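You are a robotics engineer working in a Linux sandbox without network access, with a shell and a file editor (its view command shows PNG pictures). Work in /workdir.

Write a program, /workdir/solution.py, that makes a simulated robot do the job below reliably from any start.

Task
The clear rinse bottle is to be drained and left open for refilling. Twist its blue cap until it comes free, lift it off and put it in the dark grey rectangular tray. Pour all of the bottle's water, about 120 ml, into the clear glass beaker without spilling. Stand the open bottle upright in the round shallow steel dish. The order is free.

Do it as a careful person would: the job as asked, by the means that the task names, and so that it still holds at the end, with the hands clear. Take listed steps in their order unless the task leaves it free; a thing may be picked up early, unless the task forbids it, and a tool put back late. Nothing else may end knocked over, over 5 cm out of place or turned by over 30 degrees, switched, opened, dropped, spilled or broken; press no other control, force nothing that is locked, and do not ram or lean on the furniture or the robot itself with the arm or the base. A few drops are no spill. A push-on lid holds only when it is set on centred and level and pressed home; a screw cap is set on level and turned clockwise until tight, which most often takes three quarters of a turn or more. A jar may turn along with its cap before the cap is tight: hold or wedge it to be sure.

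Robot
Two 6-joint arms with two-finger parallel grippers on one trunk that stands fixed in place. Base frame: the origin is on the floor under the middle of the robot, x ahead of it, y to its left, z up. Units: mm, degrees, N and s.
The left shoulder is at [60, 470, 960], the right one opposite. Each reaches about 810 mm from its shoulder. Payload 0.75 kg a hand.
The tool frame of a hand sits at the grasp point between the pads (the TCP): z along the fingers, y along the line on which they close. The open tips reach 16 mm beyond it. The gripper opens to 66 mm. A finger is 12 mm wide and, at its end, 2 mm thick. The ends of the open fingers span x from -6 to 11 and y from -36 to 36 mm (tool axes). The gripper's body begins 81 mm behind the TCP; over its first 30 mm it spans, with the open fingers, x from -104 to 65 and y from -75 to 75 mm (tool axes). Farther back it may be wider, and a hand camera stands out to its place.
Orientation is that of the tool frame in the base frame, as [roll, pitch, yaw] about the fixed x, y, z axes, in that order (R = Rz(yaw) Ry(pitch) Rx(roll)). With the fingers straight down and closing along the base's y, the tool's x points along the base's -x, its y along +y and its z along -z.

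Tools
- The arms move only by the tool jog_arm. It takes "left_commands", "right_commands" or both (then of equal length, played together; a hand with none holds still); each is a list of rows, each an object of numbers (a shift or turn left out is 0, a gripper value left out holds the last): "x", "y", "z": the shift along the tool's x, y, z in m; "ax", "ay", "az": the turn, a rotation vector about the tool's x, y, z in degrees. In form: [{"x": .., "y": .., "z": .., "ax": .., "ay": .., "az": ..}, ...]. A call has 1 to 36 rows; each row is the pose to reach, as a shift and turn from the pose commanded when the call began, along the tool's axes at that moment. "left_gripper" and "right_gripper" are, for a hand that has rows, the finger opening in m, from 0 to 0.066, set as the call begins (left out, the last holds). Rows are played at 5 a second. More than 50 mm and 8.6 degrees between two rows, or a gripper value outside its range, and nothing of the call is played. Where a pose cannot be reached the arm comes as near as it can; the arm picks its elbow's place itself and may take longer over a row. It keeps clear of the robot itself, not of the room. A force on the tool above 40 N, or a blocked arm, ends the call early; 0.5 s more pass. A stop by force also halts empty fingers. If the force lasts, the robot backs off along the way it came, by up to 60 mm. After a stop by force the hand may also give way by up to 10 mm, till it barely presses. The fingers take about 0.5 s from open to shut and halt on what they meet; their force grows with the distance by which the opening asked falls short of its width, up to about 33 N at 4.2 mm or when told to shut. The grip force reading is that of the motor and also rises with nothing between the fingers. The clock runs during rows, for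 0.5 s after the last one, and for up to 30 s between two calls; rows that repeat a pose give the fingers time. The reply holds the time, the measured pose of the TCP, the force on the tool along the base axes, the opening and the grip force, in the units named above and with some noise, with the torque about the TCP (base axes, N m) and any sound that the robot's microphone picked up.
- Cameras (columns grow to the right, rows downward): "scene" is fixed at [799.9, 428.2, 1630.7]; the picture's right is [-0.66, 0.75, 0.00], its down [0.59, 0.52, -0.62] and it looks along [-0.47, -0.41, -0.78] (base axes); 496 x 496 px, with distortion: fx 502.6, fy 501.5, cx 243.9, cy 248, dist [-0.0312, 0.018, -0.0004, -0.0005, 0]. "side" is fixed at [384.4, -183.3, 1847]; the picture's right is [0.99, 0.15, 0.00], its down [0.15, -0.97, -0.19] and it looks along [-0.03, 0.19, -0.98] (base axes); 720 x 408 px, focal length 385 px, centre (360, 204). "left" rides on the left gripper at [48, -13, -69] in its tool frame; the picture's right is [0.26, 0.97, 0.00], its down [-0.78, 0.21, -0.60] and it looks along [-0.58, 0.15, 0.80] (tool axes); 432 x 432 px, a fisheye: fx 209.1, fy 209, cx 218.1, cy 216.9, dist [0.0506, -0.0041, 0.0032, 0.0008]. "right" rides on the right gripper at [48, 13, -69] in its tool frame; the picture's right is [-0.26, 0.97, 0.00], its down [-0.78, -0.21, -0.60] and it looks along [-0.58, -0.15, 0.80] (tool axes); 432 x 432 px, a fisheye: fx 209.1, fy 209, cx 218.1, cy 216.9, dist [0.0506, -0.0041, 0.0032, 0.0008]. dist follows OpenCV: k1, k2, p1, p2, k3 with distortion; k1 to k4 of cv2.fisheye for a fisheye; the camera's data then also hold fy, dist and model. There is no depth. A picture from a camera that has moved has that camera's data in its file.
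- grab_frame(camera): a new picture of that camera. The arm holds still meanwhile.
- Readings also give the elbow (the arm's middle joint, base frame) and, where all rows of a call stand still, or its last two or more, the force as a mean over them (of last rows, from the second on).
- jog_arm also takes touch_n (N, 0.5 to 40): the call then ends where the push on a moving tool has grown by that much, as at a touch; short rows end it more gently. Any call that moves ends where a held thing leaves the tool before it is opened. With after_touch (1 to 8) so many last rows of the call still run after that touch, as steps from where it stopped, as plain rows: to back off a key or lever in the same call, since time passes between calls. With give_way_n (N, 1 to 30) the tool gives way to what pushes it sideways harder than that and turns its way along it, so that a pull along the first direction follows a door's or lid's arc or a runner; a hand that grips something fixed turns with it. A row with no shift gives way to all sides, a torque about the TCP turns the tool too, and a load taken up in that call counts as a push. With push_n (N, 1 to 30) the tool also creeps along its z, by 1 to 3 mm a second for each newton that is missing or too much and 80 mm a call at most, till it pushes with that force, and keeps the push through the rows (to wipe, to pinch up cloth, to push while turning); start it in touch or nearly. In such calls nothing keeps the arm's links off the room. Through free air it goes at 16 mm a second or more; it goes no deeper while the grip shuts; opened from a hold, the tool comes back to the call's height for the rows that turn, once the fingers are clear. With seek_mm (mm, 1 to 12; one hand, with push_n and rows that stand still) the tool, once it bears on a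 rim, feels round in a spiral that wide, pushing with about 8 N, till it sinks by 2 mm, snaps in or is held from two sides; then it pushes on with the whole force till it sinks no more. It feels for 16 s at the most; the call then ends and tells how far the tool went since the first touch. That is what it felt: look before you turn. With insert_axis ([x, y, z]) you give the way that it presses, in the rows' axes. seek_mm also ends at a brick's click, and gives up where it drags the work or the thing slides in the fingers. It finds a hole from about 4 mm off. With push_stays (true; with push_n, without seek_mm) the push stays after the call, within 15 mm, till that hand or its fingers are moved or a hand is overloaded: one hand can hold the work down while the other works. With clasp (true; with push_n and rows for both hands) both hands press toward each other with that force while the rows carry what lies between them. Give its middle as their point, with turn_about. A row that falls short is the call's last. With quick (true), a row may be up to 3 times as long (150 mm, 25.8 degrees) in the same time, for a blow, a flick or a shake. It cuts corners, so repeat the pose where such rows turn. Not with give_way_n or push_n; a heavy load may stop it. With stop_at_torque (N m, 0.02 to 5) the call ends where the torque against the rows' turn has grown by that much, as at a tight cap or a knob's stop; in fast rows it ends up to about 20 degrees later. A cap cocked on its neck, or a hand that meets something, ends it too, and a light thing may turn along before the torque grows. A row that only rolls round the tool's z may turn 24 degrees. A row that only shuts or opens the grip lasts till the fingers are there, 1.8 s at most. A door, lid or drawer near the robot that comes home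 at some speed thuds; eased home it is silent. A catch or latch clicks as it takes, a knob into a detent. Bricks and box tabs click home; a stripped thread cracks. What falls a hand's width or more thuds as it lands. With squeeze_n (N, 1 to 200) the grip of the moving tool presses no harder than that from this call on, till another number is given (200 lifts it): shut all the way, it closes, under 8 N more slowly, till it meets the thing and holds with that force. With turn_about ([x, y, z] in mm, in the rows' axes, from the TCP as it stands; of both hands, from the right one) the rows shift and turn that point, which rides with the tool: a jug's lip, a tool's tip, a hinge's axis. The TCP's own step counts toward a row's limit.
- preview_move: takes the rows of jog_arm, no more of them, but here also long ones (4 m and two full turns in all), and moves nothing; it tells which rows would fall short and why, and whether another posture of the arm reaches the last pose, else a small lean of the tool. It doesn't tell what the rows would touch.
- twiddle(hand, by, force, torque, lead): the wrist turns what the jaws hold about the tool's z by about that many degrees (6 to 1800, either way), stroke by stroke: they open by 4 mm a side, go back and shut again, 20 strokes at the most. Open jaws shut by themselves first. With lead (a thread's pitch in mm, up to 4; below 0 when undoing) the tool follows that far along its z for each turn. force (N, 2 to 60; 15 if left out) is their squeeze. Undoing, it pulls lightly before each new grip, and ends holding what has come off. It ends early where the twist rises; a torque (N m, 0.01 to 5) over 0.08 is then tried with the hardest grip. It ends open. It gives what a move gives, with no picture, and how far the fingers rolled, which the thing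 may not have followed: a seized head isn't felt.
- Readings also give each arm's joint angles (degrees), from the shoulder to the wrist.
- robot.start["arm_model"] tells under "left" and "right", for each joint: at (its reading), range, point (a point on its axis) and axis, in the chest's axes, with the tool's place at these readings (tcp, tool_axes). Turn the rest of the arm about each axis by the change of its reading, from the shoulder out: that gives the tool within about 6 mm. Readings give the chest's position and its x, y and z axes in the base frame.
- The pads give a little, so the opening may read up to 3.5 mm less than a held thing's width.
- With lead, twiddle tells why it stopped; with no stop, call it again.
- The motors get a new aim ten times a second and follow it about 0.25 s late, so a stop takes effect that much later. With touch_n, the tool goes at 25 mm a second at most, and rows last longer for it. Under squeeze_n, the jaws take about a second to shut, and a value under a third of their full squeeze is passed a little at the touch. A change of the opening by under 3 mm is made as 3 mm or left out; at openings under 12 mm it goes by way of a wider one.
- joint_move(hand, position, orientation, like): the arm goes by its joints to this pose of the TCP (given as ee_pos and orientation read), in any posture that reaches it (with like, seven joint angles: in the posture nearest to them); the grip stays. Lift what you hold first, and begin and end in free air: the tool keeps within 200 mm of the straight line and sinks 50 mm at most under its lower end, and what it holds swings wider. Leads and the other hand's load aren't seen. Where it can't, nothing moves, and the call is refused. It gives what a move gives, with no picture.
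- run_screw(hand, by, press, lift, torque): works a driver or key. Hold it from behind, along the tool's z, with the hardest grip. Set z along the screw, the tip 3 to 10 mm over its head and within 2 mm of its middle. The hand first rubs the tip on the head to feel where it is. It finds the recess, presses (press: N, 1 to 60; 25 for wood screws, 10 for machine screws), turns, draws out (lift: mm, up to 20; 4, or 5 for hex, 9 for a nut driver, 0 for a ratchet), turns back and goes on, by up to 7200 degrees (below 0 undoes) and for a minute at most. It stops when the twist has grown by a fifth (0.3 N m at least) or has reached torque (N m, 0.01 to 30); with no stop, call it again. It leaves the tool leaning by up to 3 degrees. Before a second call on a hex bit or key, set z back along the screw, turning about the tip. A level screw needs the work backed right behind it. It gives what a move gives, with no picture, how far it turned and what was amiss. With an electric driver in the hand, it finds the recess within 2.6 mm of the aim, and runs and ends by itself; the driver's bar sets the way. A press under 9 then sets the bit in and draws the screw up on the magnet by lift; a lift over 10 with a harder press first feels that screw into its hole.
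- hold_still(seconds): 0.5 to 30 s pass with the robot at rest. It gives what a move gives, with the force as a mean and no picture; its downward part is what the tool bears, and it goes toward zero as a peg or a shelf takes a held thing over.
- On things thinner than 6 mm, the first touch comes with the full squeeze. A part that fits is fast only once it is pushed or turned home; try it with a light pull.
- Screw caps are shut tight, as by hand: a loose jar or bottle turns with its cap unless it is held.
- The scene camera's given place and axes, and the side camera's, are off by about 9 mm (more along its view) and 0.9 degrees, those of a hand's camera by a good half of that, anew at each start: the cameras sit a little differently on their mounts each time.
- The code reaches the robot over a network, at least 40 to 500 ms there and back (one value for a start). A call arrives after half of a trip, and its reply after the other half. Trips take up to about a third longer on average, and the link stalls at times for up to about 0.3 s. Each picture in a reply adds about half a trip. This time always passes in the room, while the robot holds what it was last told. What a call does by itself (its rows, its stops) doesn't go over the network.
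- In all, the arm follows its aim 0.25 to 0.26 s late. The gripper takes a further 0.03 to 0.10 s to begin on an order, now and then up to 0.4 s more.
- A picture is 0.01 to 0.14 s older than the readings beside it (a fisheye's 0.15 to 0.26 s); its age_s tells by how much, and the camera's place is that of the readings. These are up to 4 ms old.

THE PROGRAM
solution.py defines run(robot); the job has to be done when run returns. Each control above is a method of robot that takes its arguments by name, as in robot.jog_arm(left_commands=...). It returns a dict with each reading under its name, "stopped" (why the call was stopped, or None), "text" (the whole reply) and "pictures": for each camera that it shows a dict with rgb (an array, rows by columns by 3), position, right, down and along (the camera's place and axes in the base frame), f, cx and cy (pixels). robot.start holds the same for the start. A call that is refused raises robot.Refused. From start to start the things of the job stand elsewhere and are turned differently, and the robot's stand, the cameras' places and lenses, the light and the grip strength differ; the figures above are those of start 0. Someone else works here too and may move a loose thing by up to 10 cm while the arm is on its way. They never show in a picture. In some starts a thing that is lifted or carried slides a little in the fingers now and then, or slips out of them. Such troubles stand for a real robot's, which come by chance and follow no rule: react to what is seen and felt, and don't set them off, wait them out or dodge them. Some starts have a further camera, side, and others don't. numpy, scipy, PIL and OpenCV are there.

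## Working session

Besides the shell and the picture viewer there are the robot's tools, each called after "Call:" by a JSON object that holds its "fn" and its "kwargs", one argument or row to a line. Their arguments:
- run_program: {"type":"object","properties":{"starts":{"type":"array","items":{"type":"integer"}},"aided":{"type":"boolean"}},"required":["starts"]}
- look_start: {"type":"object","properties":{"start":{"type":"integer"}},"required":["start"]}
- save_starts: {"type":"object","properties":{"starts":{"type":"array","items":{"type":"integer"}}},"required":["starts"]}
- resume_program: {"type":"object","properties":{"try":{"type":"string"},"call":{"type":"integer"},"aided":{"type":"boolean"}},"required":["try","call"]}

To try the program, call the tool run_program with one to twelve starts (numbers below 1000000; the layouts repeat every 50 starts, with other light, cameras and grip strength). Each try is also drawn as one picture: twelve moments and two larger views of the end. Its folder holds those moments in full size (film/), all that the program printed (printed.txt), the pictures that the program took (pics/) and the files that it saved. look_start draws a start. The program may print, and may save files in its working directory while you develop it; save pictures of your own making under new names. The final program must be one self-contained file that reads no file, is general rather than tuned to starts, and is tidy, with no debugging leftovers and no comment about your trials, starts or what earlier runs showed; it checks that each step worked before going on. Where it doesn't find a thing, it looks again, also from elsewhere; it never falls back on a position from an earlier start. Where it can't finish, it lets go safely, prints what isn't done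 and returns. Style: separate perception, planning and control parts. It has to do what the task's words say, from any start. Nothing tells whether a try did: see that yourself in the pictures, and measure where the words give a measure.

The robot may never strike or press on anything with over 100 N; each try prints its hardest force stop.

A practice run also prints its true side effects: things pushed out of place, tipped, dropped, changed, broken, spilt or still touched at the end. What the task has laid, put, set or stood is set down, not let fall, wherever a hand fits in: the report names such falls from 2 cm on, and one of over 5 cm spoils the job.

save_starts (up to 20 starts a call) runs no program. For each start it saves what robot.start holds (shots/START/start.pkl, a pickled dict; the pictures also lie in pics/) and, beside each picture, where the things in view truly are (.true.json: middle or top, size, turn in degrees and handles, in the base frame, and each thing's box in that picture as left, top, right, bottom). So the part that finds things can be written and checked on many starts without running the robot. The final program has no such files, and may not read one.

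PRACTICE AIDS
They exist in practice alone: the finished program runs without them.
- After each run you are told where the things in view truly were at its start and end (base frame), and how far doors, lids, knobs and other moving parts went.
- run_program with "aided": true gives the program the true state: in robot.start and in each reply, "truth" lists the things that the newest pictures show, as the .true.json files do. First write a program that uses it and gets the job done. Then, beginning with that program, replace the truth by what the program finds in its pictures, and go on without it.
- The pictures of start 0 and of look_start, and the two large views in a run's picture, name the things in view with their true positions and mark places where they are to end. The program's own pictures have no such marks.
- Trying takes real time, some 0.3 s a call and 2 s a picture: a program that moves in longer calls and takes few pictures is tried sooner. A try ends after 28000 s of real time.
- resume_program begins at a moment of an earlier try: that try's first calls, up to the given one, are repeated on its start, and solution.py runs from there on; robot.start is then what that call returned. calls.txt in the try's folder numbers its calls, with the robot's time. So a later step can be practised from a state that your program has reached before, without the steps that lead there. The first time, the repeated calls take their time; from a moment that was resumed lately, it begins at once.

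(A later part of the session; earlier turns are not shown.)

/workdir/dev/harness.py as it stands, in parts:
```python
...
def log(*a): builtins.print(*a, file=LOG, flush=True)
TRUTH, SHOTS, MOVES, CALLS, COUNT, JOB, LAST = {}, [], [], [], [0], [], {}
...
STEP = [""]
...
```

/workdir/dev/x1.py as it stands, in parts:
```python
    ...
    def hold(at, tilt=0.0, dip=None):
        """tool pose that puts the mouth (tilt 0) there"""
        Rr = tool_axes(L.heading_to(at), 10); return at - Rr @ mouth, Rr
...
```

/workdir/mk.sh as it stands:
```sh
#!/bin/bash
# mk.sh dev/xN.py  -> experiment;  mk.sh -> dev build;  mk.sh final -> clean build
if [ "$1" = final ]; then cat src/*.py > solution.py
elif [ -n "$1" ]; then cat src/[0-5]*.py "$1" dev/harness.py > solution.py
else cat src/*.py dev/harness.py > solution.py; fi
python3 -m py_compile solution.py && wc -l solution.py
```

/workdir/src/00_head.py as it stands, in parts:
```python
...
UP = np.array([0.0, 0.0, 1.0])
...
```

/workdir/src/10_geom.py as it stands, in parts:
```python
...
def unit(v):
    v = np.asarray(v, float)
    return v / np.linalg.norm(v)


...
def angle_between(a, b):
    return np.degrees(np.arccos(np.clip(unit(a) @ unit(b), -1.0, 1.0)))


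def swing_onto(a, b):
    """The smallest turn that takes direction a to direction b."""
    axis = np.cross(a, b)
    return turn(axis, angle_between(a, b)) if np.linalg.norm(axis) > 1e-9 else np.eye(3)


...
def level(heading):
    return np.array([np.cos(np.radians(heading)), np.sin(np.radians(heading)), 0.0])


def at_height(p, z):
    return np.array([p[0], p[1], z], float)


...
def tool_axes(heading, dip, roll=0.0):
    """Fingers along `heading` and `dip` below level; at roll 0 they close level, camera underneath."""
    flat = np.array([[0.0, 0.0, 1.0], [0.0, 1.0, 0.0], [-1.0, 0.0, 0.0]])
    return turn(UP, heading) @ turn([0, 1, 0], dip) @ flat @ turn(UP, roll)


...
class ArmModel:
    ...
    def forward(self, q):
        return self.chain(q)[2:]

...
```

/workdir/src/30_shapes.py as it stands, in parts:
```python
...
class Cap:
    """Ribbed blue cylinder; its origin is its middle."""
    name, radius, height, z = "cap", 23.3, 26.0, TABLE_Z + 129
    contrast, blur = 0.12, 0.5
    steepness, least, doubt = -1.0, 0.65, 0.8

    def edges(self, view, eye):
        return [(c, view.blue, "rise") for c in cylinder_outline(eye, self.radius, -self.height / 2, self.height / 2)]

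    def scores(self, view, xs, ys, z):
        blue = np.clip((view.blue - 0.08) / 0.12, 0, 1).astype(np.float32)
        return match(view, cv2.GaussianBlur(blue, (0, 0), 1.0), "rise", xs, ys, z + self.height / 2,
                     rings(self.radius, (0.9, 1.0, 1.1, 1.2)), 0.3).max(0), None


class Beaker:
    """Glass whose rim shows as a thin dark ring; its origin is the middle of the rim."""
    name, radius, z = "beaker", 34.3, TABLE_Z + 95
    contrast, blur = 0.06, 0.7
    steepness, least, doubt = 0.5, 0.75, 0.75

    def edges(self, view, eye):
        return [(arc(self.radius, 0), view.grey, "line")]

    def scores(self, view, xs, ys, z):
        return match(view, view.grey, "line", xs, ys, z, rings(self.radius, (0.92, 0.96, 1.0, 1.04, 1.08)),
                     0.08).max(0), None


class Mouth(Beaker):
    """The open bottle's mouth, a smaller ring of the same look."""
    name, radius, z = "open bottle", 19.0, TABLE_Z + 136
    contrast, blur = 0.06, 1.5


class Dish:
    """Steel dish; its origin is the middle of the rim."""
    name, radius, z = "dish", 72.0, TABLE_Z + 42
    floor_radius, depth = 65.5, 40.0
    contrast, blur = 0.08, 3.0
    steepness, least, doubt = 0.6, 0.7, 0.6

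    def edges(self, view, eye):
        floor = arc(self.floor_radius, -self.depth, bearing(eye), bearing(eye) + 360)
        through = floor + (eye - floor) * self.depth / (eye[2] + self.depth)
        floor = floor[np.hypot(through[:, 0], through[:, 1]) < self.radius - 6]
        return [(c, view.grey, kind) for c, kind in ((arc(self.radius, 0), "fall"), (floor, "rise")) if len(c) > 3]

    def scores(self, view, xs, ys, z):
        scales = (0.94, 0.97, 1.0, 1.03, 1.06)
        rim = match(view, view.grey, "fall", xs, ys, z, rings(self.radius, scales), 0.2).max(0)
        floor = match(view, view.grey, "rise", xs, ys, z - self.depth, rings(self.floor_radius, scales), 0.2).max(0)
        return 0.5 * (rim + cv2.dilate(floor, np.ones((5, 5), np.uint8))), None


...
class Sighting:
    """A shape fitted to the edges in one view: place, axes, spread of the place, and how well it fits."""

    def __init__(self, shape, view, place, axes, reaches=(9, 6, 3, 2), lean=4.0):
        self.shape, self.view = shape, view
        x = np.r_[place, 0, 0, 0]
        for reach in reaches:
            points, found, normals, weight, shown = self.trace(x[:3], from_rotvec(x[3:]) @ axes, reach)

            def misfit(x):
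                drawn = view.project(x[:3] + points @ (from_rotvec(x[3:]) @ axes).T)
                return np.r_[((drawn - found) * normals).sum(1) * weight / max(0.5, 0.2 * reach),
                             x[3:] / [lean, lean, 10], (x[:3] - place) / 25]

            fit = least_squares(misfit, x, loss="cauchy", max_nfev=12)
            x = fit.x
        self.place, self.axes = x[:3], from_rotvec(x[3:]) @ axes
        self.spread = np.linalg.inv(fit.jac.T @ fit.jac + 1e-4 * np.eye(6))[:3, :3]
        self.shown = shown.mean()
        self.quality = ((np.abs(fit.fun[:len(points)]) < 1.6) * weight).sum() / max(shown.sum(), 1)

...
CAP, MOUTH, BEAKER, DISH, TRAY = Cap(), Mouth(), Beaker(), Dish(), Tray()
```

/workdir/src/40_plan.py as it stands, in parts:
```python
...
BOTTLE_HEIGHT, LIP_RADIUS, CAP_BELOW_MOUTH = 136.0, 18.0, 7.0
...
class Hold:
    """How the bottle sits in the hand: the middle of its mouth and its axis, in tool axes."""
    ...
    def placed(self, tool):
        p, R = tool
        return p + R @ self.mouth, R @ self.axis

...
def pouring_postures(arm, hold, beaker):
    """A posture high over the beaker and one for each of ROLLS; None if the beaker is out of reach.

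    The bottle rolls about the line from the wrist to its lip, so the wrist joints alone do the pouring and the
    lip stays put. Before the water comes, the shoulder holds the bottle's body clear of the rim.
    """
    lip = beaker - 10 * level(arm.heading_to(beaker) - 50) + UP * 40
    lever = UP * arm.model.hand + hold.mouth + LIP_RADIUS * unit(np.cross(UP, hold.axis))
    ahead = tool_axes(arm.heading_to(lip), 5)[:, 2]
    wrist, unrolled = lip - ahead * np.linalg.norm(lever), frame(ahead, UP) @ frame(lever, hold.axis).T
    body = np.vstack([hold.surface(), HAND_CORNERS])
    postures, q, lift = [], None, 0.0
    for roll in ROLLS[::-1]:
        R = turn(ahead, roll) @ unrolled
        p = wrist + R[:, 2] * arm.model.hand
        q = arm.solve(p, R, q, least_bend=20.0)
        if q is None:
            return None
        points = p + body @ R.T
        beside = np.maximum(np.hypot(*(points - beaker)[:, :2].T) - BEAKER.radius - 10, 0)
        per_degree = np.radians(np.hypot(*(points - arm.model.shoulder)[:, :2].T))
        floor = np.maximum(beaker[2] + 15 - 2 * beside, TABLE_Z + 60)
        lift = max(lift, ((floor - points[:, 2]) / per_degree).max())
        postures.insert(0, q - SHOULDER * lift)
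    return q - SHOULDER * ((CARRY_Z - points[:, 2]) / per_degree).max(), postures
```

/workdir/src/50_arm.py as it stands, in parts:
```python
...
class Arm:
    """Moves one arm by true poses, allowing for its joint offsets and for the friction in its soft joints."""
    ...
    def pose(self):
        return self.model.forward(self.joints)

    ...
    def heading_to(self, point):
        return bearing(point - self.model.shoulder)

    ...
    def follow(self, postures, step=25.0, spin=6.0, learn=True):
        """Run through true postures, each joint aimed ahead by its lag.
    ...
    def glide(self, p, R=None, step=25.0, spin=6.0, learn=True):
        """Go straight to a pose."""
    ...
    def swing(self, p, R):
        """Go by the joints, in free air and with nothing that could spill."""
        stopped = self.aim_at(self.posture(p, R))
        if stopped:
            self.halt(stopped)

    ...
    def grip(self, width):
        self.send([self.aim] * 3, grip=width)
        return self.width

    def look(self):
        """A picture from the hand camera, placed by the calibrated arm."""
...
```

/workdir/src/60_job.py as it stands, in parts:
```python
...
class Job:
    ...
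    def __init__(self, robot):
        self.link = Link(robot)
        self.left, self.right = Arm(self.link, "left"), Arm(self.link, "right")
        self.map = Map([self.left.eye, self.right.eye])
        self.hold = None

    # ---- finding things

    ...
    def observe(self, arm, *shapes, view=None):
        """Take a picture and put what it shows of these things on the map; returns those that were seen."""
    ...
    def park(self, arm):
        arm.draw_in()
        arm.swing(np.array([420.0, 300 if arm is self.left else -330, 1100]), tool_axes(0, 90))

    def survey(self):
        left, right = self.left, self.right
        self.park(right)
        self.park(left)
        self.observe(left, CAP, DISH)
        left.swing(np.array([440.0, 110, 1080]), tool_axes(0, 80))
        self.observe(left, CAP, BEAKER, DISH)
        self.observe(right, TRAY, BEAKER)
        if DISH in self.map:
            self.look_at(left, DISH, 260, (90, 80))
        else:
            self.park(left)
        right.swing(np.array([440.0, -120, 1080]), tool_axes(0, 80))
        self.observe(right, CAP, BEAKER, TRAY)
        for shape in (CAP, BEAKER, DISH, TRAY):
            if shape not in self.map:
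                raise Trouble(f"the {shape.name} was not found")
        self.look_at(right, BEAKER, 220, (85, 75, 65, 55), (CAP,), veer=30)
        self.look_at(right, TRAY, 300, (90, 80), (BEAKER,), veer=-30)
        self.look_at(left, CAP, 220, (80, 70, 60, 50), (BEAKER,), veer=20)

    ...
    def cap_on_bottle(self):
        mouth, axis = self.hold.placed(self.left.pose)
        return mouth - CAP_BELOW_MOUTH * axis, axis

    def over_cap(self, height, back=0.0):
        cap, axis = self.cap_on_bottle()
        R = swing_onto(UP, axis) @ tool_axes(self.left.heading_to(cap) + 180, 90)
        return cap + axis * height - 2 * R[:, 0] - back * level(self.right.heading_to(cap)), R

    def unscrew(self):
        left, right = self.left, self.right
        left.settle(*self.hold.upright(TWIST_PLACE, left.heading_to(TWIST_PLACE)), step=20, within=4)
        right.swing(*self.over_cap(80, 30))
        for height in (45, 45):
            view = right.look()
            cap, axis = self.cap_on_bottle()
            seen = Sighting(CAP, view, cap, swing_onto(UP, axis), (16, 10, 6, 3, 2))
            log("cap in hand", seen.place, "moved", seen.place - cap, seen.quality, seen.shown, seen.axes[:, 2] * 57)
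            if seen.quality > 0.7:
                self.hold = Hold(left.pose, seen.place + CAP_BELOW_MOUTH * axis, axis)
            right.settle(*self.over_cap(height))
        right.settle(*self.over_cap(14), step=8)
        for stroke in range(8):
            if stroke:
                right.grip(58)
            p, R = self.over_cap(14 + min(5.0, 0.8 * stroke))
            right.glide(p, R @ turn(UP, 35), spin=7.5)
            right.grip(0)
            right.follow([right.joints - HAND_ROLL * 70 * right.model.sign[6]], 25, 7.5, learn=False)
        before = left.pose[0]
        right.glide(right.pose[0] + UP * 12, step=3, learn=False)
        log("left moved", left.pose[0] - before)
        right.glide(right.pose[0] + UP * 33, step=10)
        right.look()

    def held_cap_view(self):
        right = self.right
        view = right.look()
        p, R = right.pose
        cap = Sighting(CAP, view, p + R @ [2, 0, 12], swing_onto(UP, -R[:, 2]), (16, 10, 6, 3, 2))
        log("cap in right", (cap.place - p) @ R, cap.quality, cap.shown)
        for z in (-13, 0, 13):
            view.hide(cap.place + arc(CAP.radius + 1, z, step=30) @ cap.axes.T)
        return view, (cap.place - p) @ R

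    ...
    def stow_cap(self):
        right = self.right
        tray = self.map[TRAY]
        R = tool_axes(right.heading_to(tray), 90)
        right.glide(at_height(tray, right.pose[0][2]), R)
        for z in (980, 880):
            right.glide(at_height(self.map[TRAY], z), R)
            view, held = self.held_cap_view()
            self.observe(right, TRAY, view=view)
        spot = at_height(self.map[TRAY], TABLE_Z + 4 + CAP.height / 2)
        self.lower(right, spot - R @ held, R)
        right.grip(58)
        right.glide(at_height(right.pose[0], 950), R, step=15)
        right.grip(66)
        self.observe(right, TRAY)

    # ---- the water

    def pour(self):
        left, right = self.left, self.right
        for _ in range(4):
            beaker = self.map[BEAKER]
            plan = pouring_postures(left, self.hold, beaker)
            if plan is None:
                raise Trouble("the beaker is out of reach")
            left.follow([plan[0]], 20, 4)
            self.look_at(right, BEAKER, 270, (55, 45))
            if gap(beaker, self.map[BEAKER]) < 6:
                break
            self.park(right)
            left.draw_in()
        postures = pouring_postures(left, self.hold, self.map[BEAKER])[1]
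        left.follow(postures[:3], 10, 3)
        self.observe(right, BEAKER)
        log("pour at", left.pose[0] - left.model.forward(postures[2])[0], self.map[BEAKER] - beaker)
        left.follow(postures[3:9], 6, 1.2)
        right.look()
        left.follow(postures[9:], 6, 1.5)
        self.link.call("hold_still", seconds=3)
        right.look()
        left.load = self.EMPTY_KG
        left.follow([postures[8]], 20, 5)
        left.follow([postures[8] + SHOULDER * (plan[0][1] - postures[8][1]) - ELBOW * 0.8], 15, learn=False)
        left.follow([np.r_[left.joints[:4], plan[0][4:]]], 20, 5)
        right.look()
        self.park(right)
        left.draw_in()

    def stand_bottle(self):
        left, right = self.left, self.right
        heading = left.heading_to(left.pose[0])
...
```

View /workdir/view/a.png

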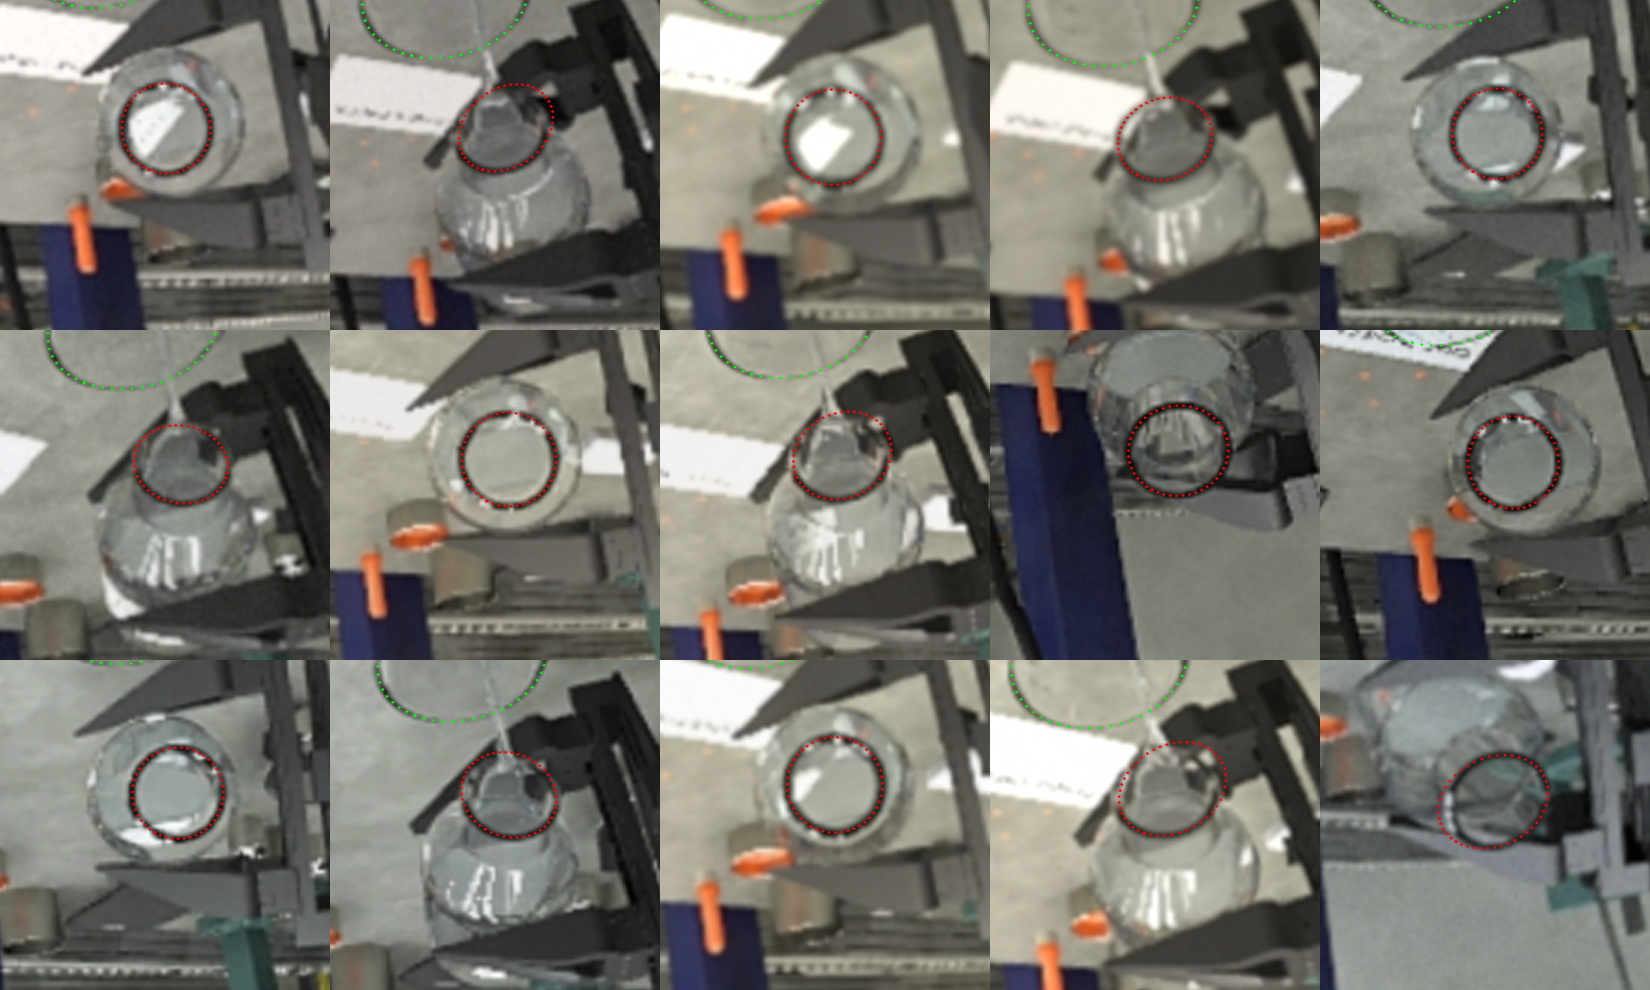

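```bash
cd /workdir && cp -r src old/src_ctx3 && python3 - <<'E'
import re
def sub(f,a,b):
    s=open(f).read(); assert s.count(a)==1,(f,a,s.count(a)); open(f,'w').write(s.replace(a,b))
f='src/30_shapes.py'
sub(f,'"cap", 23.3, 26.0','"cap", 23.1, 26.0')
sub(f,'"beaker", 34.3,','"beaker", 34.0,')
sub(f,'"open bottle", 19.0,','"open bottle", 17.0,')
sub(f,'''    contrast, blur = 0.08, 3.0
    steepness, least, doubt = 0.6, 0.7, 0.6''','''    contrast, blur = 0.08, 4.0
    steepness, least, doubt = 0.85, 0.7, 0.6''')
sub(f,'reaches=(9, 6, 3, 2), lean=4.0','reaches=(9, 6, 3, 2), lean=2.5')
f='src/40_plan.py'
sub(f,'lip = beaker - 10 * level(arm.heading_to(beaker) - 50) + UP * 40','lip = beaker - 12 * level(arm.heading_to(beaker) - 70) + UP * 27')
f='src/60_job.py'
sub(f,'''np.array([420.0, 300 if arm is self.left else -330, 1100])''','''np.array([400.0, 300 if arm is self.left else -330, 1100])''')
sub(f,'left.swing(np.array([440.0, 110, 1080]), tool_axes(0, 80))','left.swing(np.array([385.0, 70, 1100]), tool_axes(0, 90))')
sub(f,'right.swing(np.array([440.0, -120, 1080]), tool_axes(0, 80))','right.swing(np.array([385.0, -90, 1100]), tool_axes(0, 90))')
sub(f,'''        return mouth - CAP_BELOW_MOUTH * axis, axis
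''','''        return mouth - CAP_BELOW_MOUTH * axis + self.cap_shift, axis
''')
sub(f,'''        self.hold = None
''','''        self.hold = None
        self.cap_shift = np.zeros(3)
''')
sub(f,'''                self.hold = Hold(left.pose, seen.place + CAP_BELOW_MOUTH * axis, axis)
''','''                self.cap_shift += seen.place - cap
''')
sub(f,'self.over_cap(14), step=8','self.over_cap(9), step=8')
sub(f,'self.over_cap(14 + min','self.over_cap(9 + min')
sub(f,'p + R @ [2, 0, 12]','p + R @ [2, 0, 9]')
sub(f,'''        right.grip(58)
        right.glide(at_height(right.pose[0], 950), R, step=15)
        right.grip(66)
''','''        right.grip(66)
        right.glide(right.pose[0] + UP * 15, R, step=5)
        right.look()
        right.glide(at_height(right.pose[0], 950), R, step=15)
''')
sub(f,'''        postures = pouring_postures(left, self.hold, self.map[BEAKER])[1]
        left.follow(postures[:3], 10, 3)
        self.observe(right, BEAKER)
        log("pour at", left.pose[0] - left.model.forward(postures[2])[0], self.map[BEAKER] - beaker)
        left.follow(postures[3:9], 6, 1.2)
        right.look()
        left.follow(postures[9:], 6, 1.5)
''','''        postures = pouring_postures(left, self.hold, self.map[BEAKER])[1]
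        left.follow(postures[:3], 10, 3)
        view = right.look()
        rim = Sighting(BEAKER, view, self.map[BEAKER], np.eye(3))
        mouth, axis = self.hold.placed(left.pose)
        seen = Sighting(MOUTH, view, mouth, swing_onto(UP, axis))
        ray = unit(mouth - view.origin)
        off = seen.place - mouth
        off -= 0.5 * ray * (off @ ray)
        log("pour at", left.pose[0] - left.model.forward(postures[2])[0], "rim", rim.place - self.map[BEAKER], rim.quality, "mouth", seen.place - mouth, seen.quality, "face", angle_between(-ray, axis))
        beaker = at_height(view.origin + (rim.place - view.origin) * (BEAKER.z - view.origin[2]) / (rim.place[2] - view.origin[2]), BEAKER.z)
        beaker = 0.5 * (beaker + rim.place)
        if seen.quality > 0.75:
            postures = (pouring_postures(left, self.hold, beaker - off) or (0, postures))[1]
        left.follow(postures[3:5], 6, 2)
        left.follow(postures[5:9], 6, 1.0)
        right.look()
        left.follow(postures[9:], 6, 1.2)
''')
E
cat >> dev/harness.py <<'E'
def _lip():
    job = JOB[0]; h = job.hold
    if h is None or "lab bottle" not in TRUTH: return
    m, a = h.placed(job.left.pose); tm = np.array(TRUTH["lab bottle"]["centre"]) + 68 * a
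    if angle_between(a, UP) < 45: return
    lip = tm - 18 * unit(UP - a * a[2]) - at_height(TRUTH["lab beaker"]["centre"], 875); d = unit(at_height(a, 0))
    log("  LIP", COUNT[0], "tilt", round(angle_between(a, UP)), TRUTH["lab bottle"]["tilt"], "fwd/side/up", np.array([lip @ d, lip @ np.cross(UP, d), lip[2]]), "mouth err", m - tm)
_look2 = Arm.look
def _looked2(self):
    v = _look2(self)
    if STEP[0] == "pour": _lip()
    return v
Arm.look = _looked2
E
./mk.sh && python3 t_plan.py 0 5 8 23 17 38 10 2>&1 | tail -12
```

```text
1198 solution.py
0 veer 0 D 688 dishveer 0 q[ 28. 141.  -0. -67.] bend 65 low 896 tilt 50 hi 7.9 lift [3.8 2.5 2.1 1.9 1.6] w [ 36. -31. -80.] [  11.  -50. -143.] end 135
5 veer 0 D 729 dishveer 0 q[ 30. 133.  -0. -62.] bend 49 low 898 tilt 50 hi 7.5 lift [3.6 2.4 2.  1.8 1.5] w [ 47. -24. -93.] [  12.  -41. -145.] end 135
8 veer 0 D 797 dishveer 0 q[ 30. 134.  -0. -62.] NONE
23 veer 0 D 761 dishveer 0 q[ 32. 127.  -0. -57.] NONE
17 veer 0 D 706 dishveer -25 q[ 27. 145. -43. -72.] bend 59 low 897 tilt 50 hi 7.7 lift [3.7 2.5 2.  1.8 1.5] w [ 39. -28. -85.] [  11.  -46. -144.] end 135
38 veer 0 D 734 dishveer 0 q[ 31. 131.  -0. -60.] bend 46 low 899 tilt 50 hi 7.4 lift [3.5 2.4 2.  1.8 1.5] w [ 49. -23. -95.] [  13.  -40. -146.] end 135
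10 veer 0 D 736 dishveer 0 q[ 29. 139.  -0. -66.] bend 46 low 899 tilt 50 hi 7.4 lift [3.5 2.4 1.9 1.8 1.5] w [ 49. -23. -96.] [  13.  -40. -146.] end 135
[ 63.8  37.6   0.   80.7  -0.  -16.3  -0. ]
```

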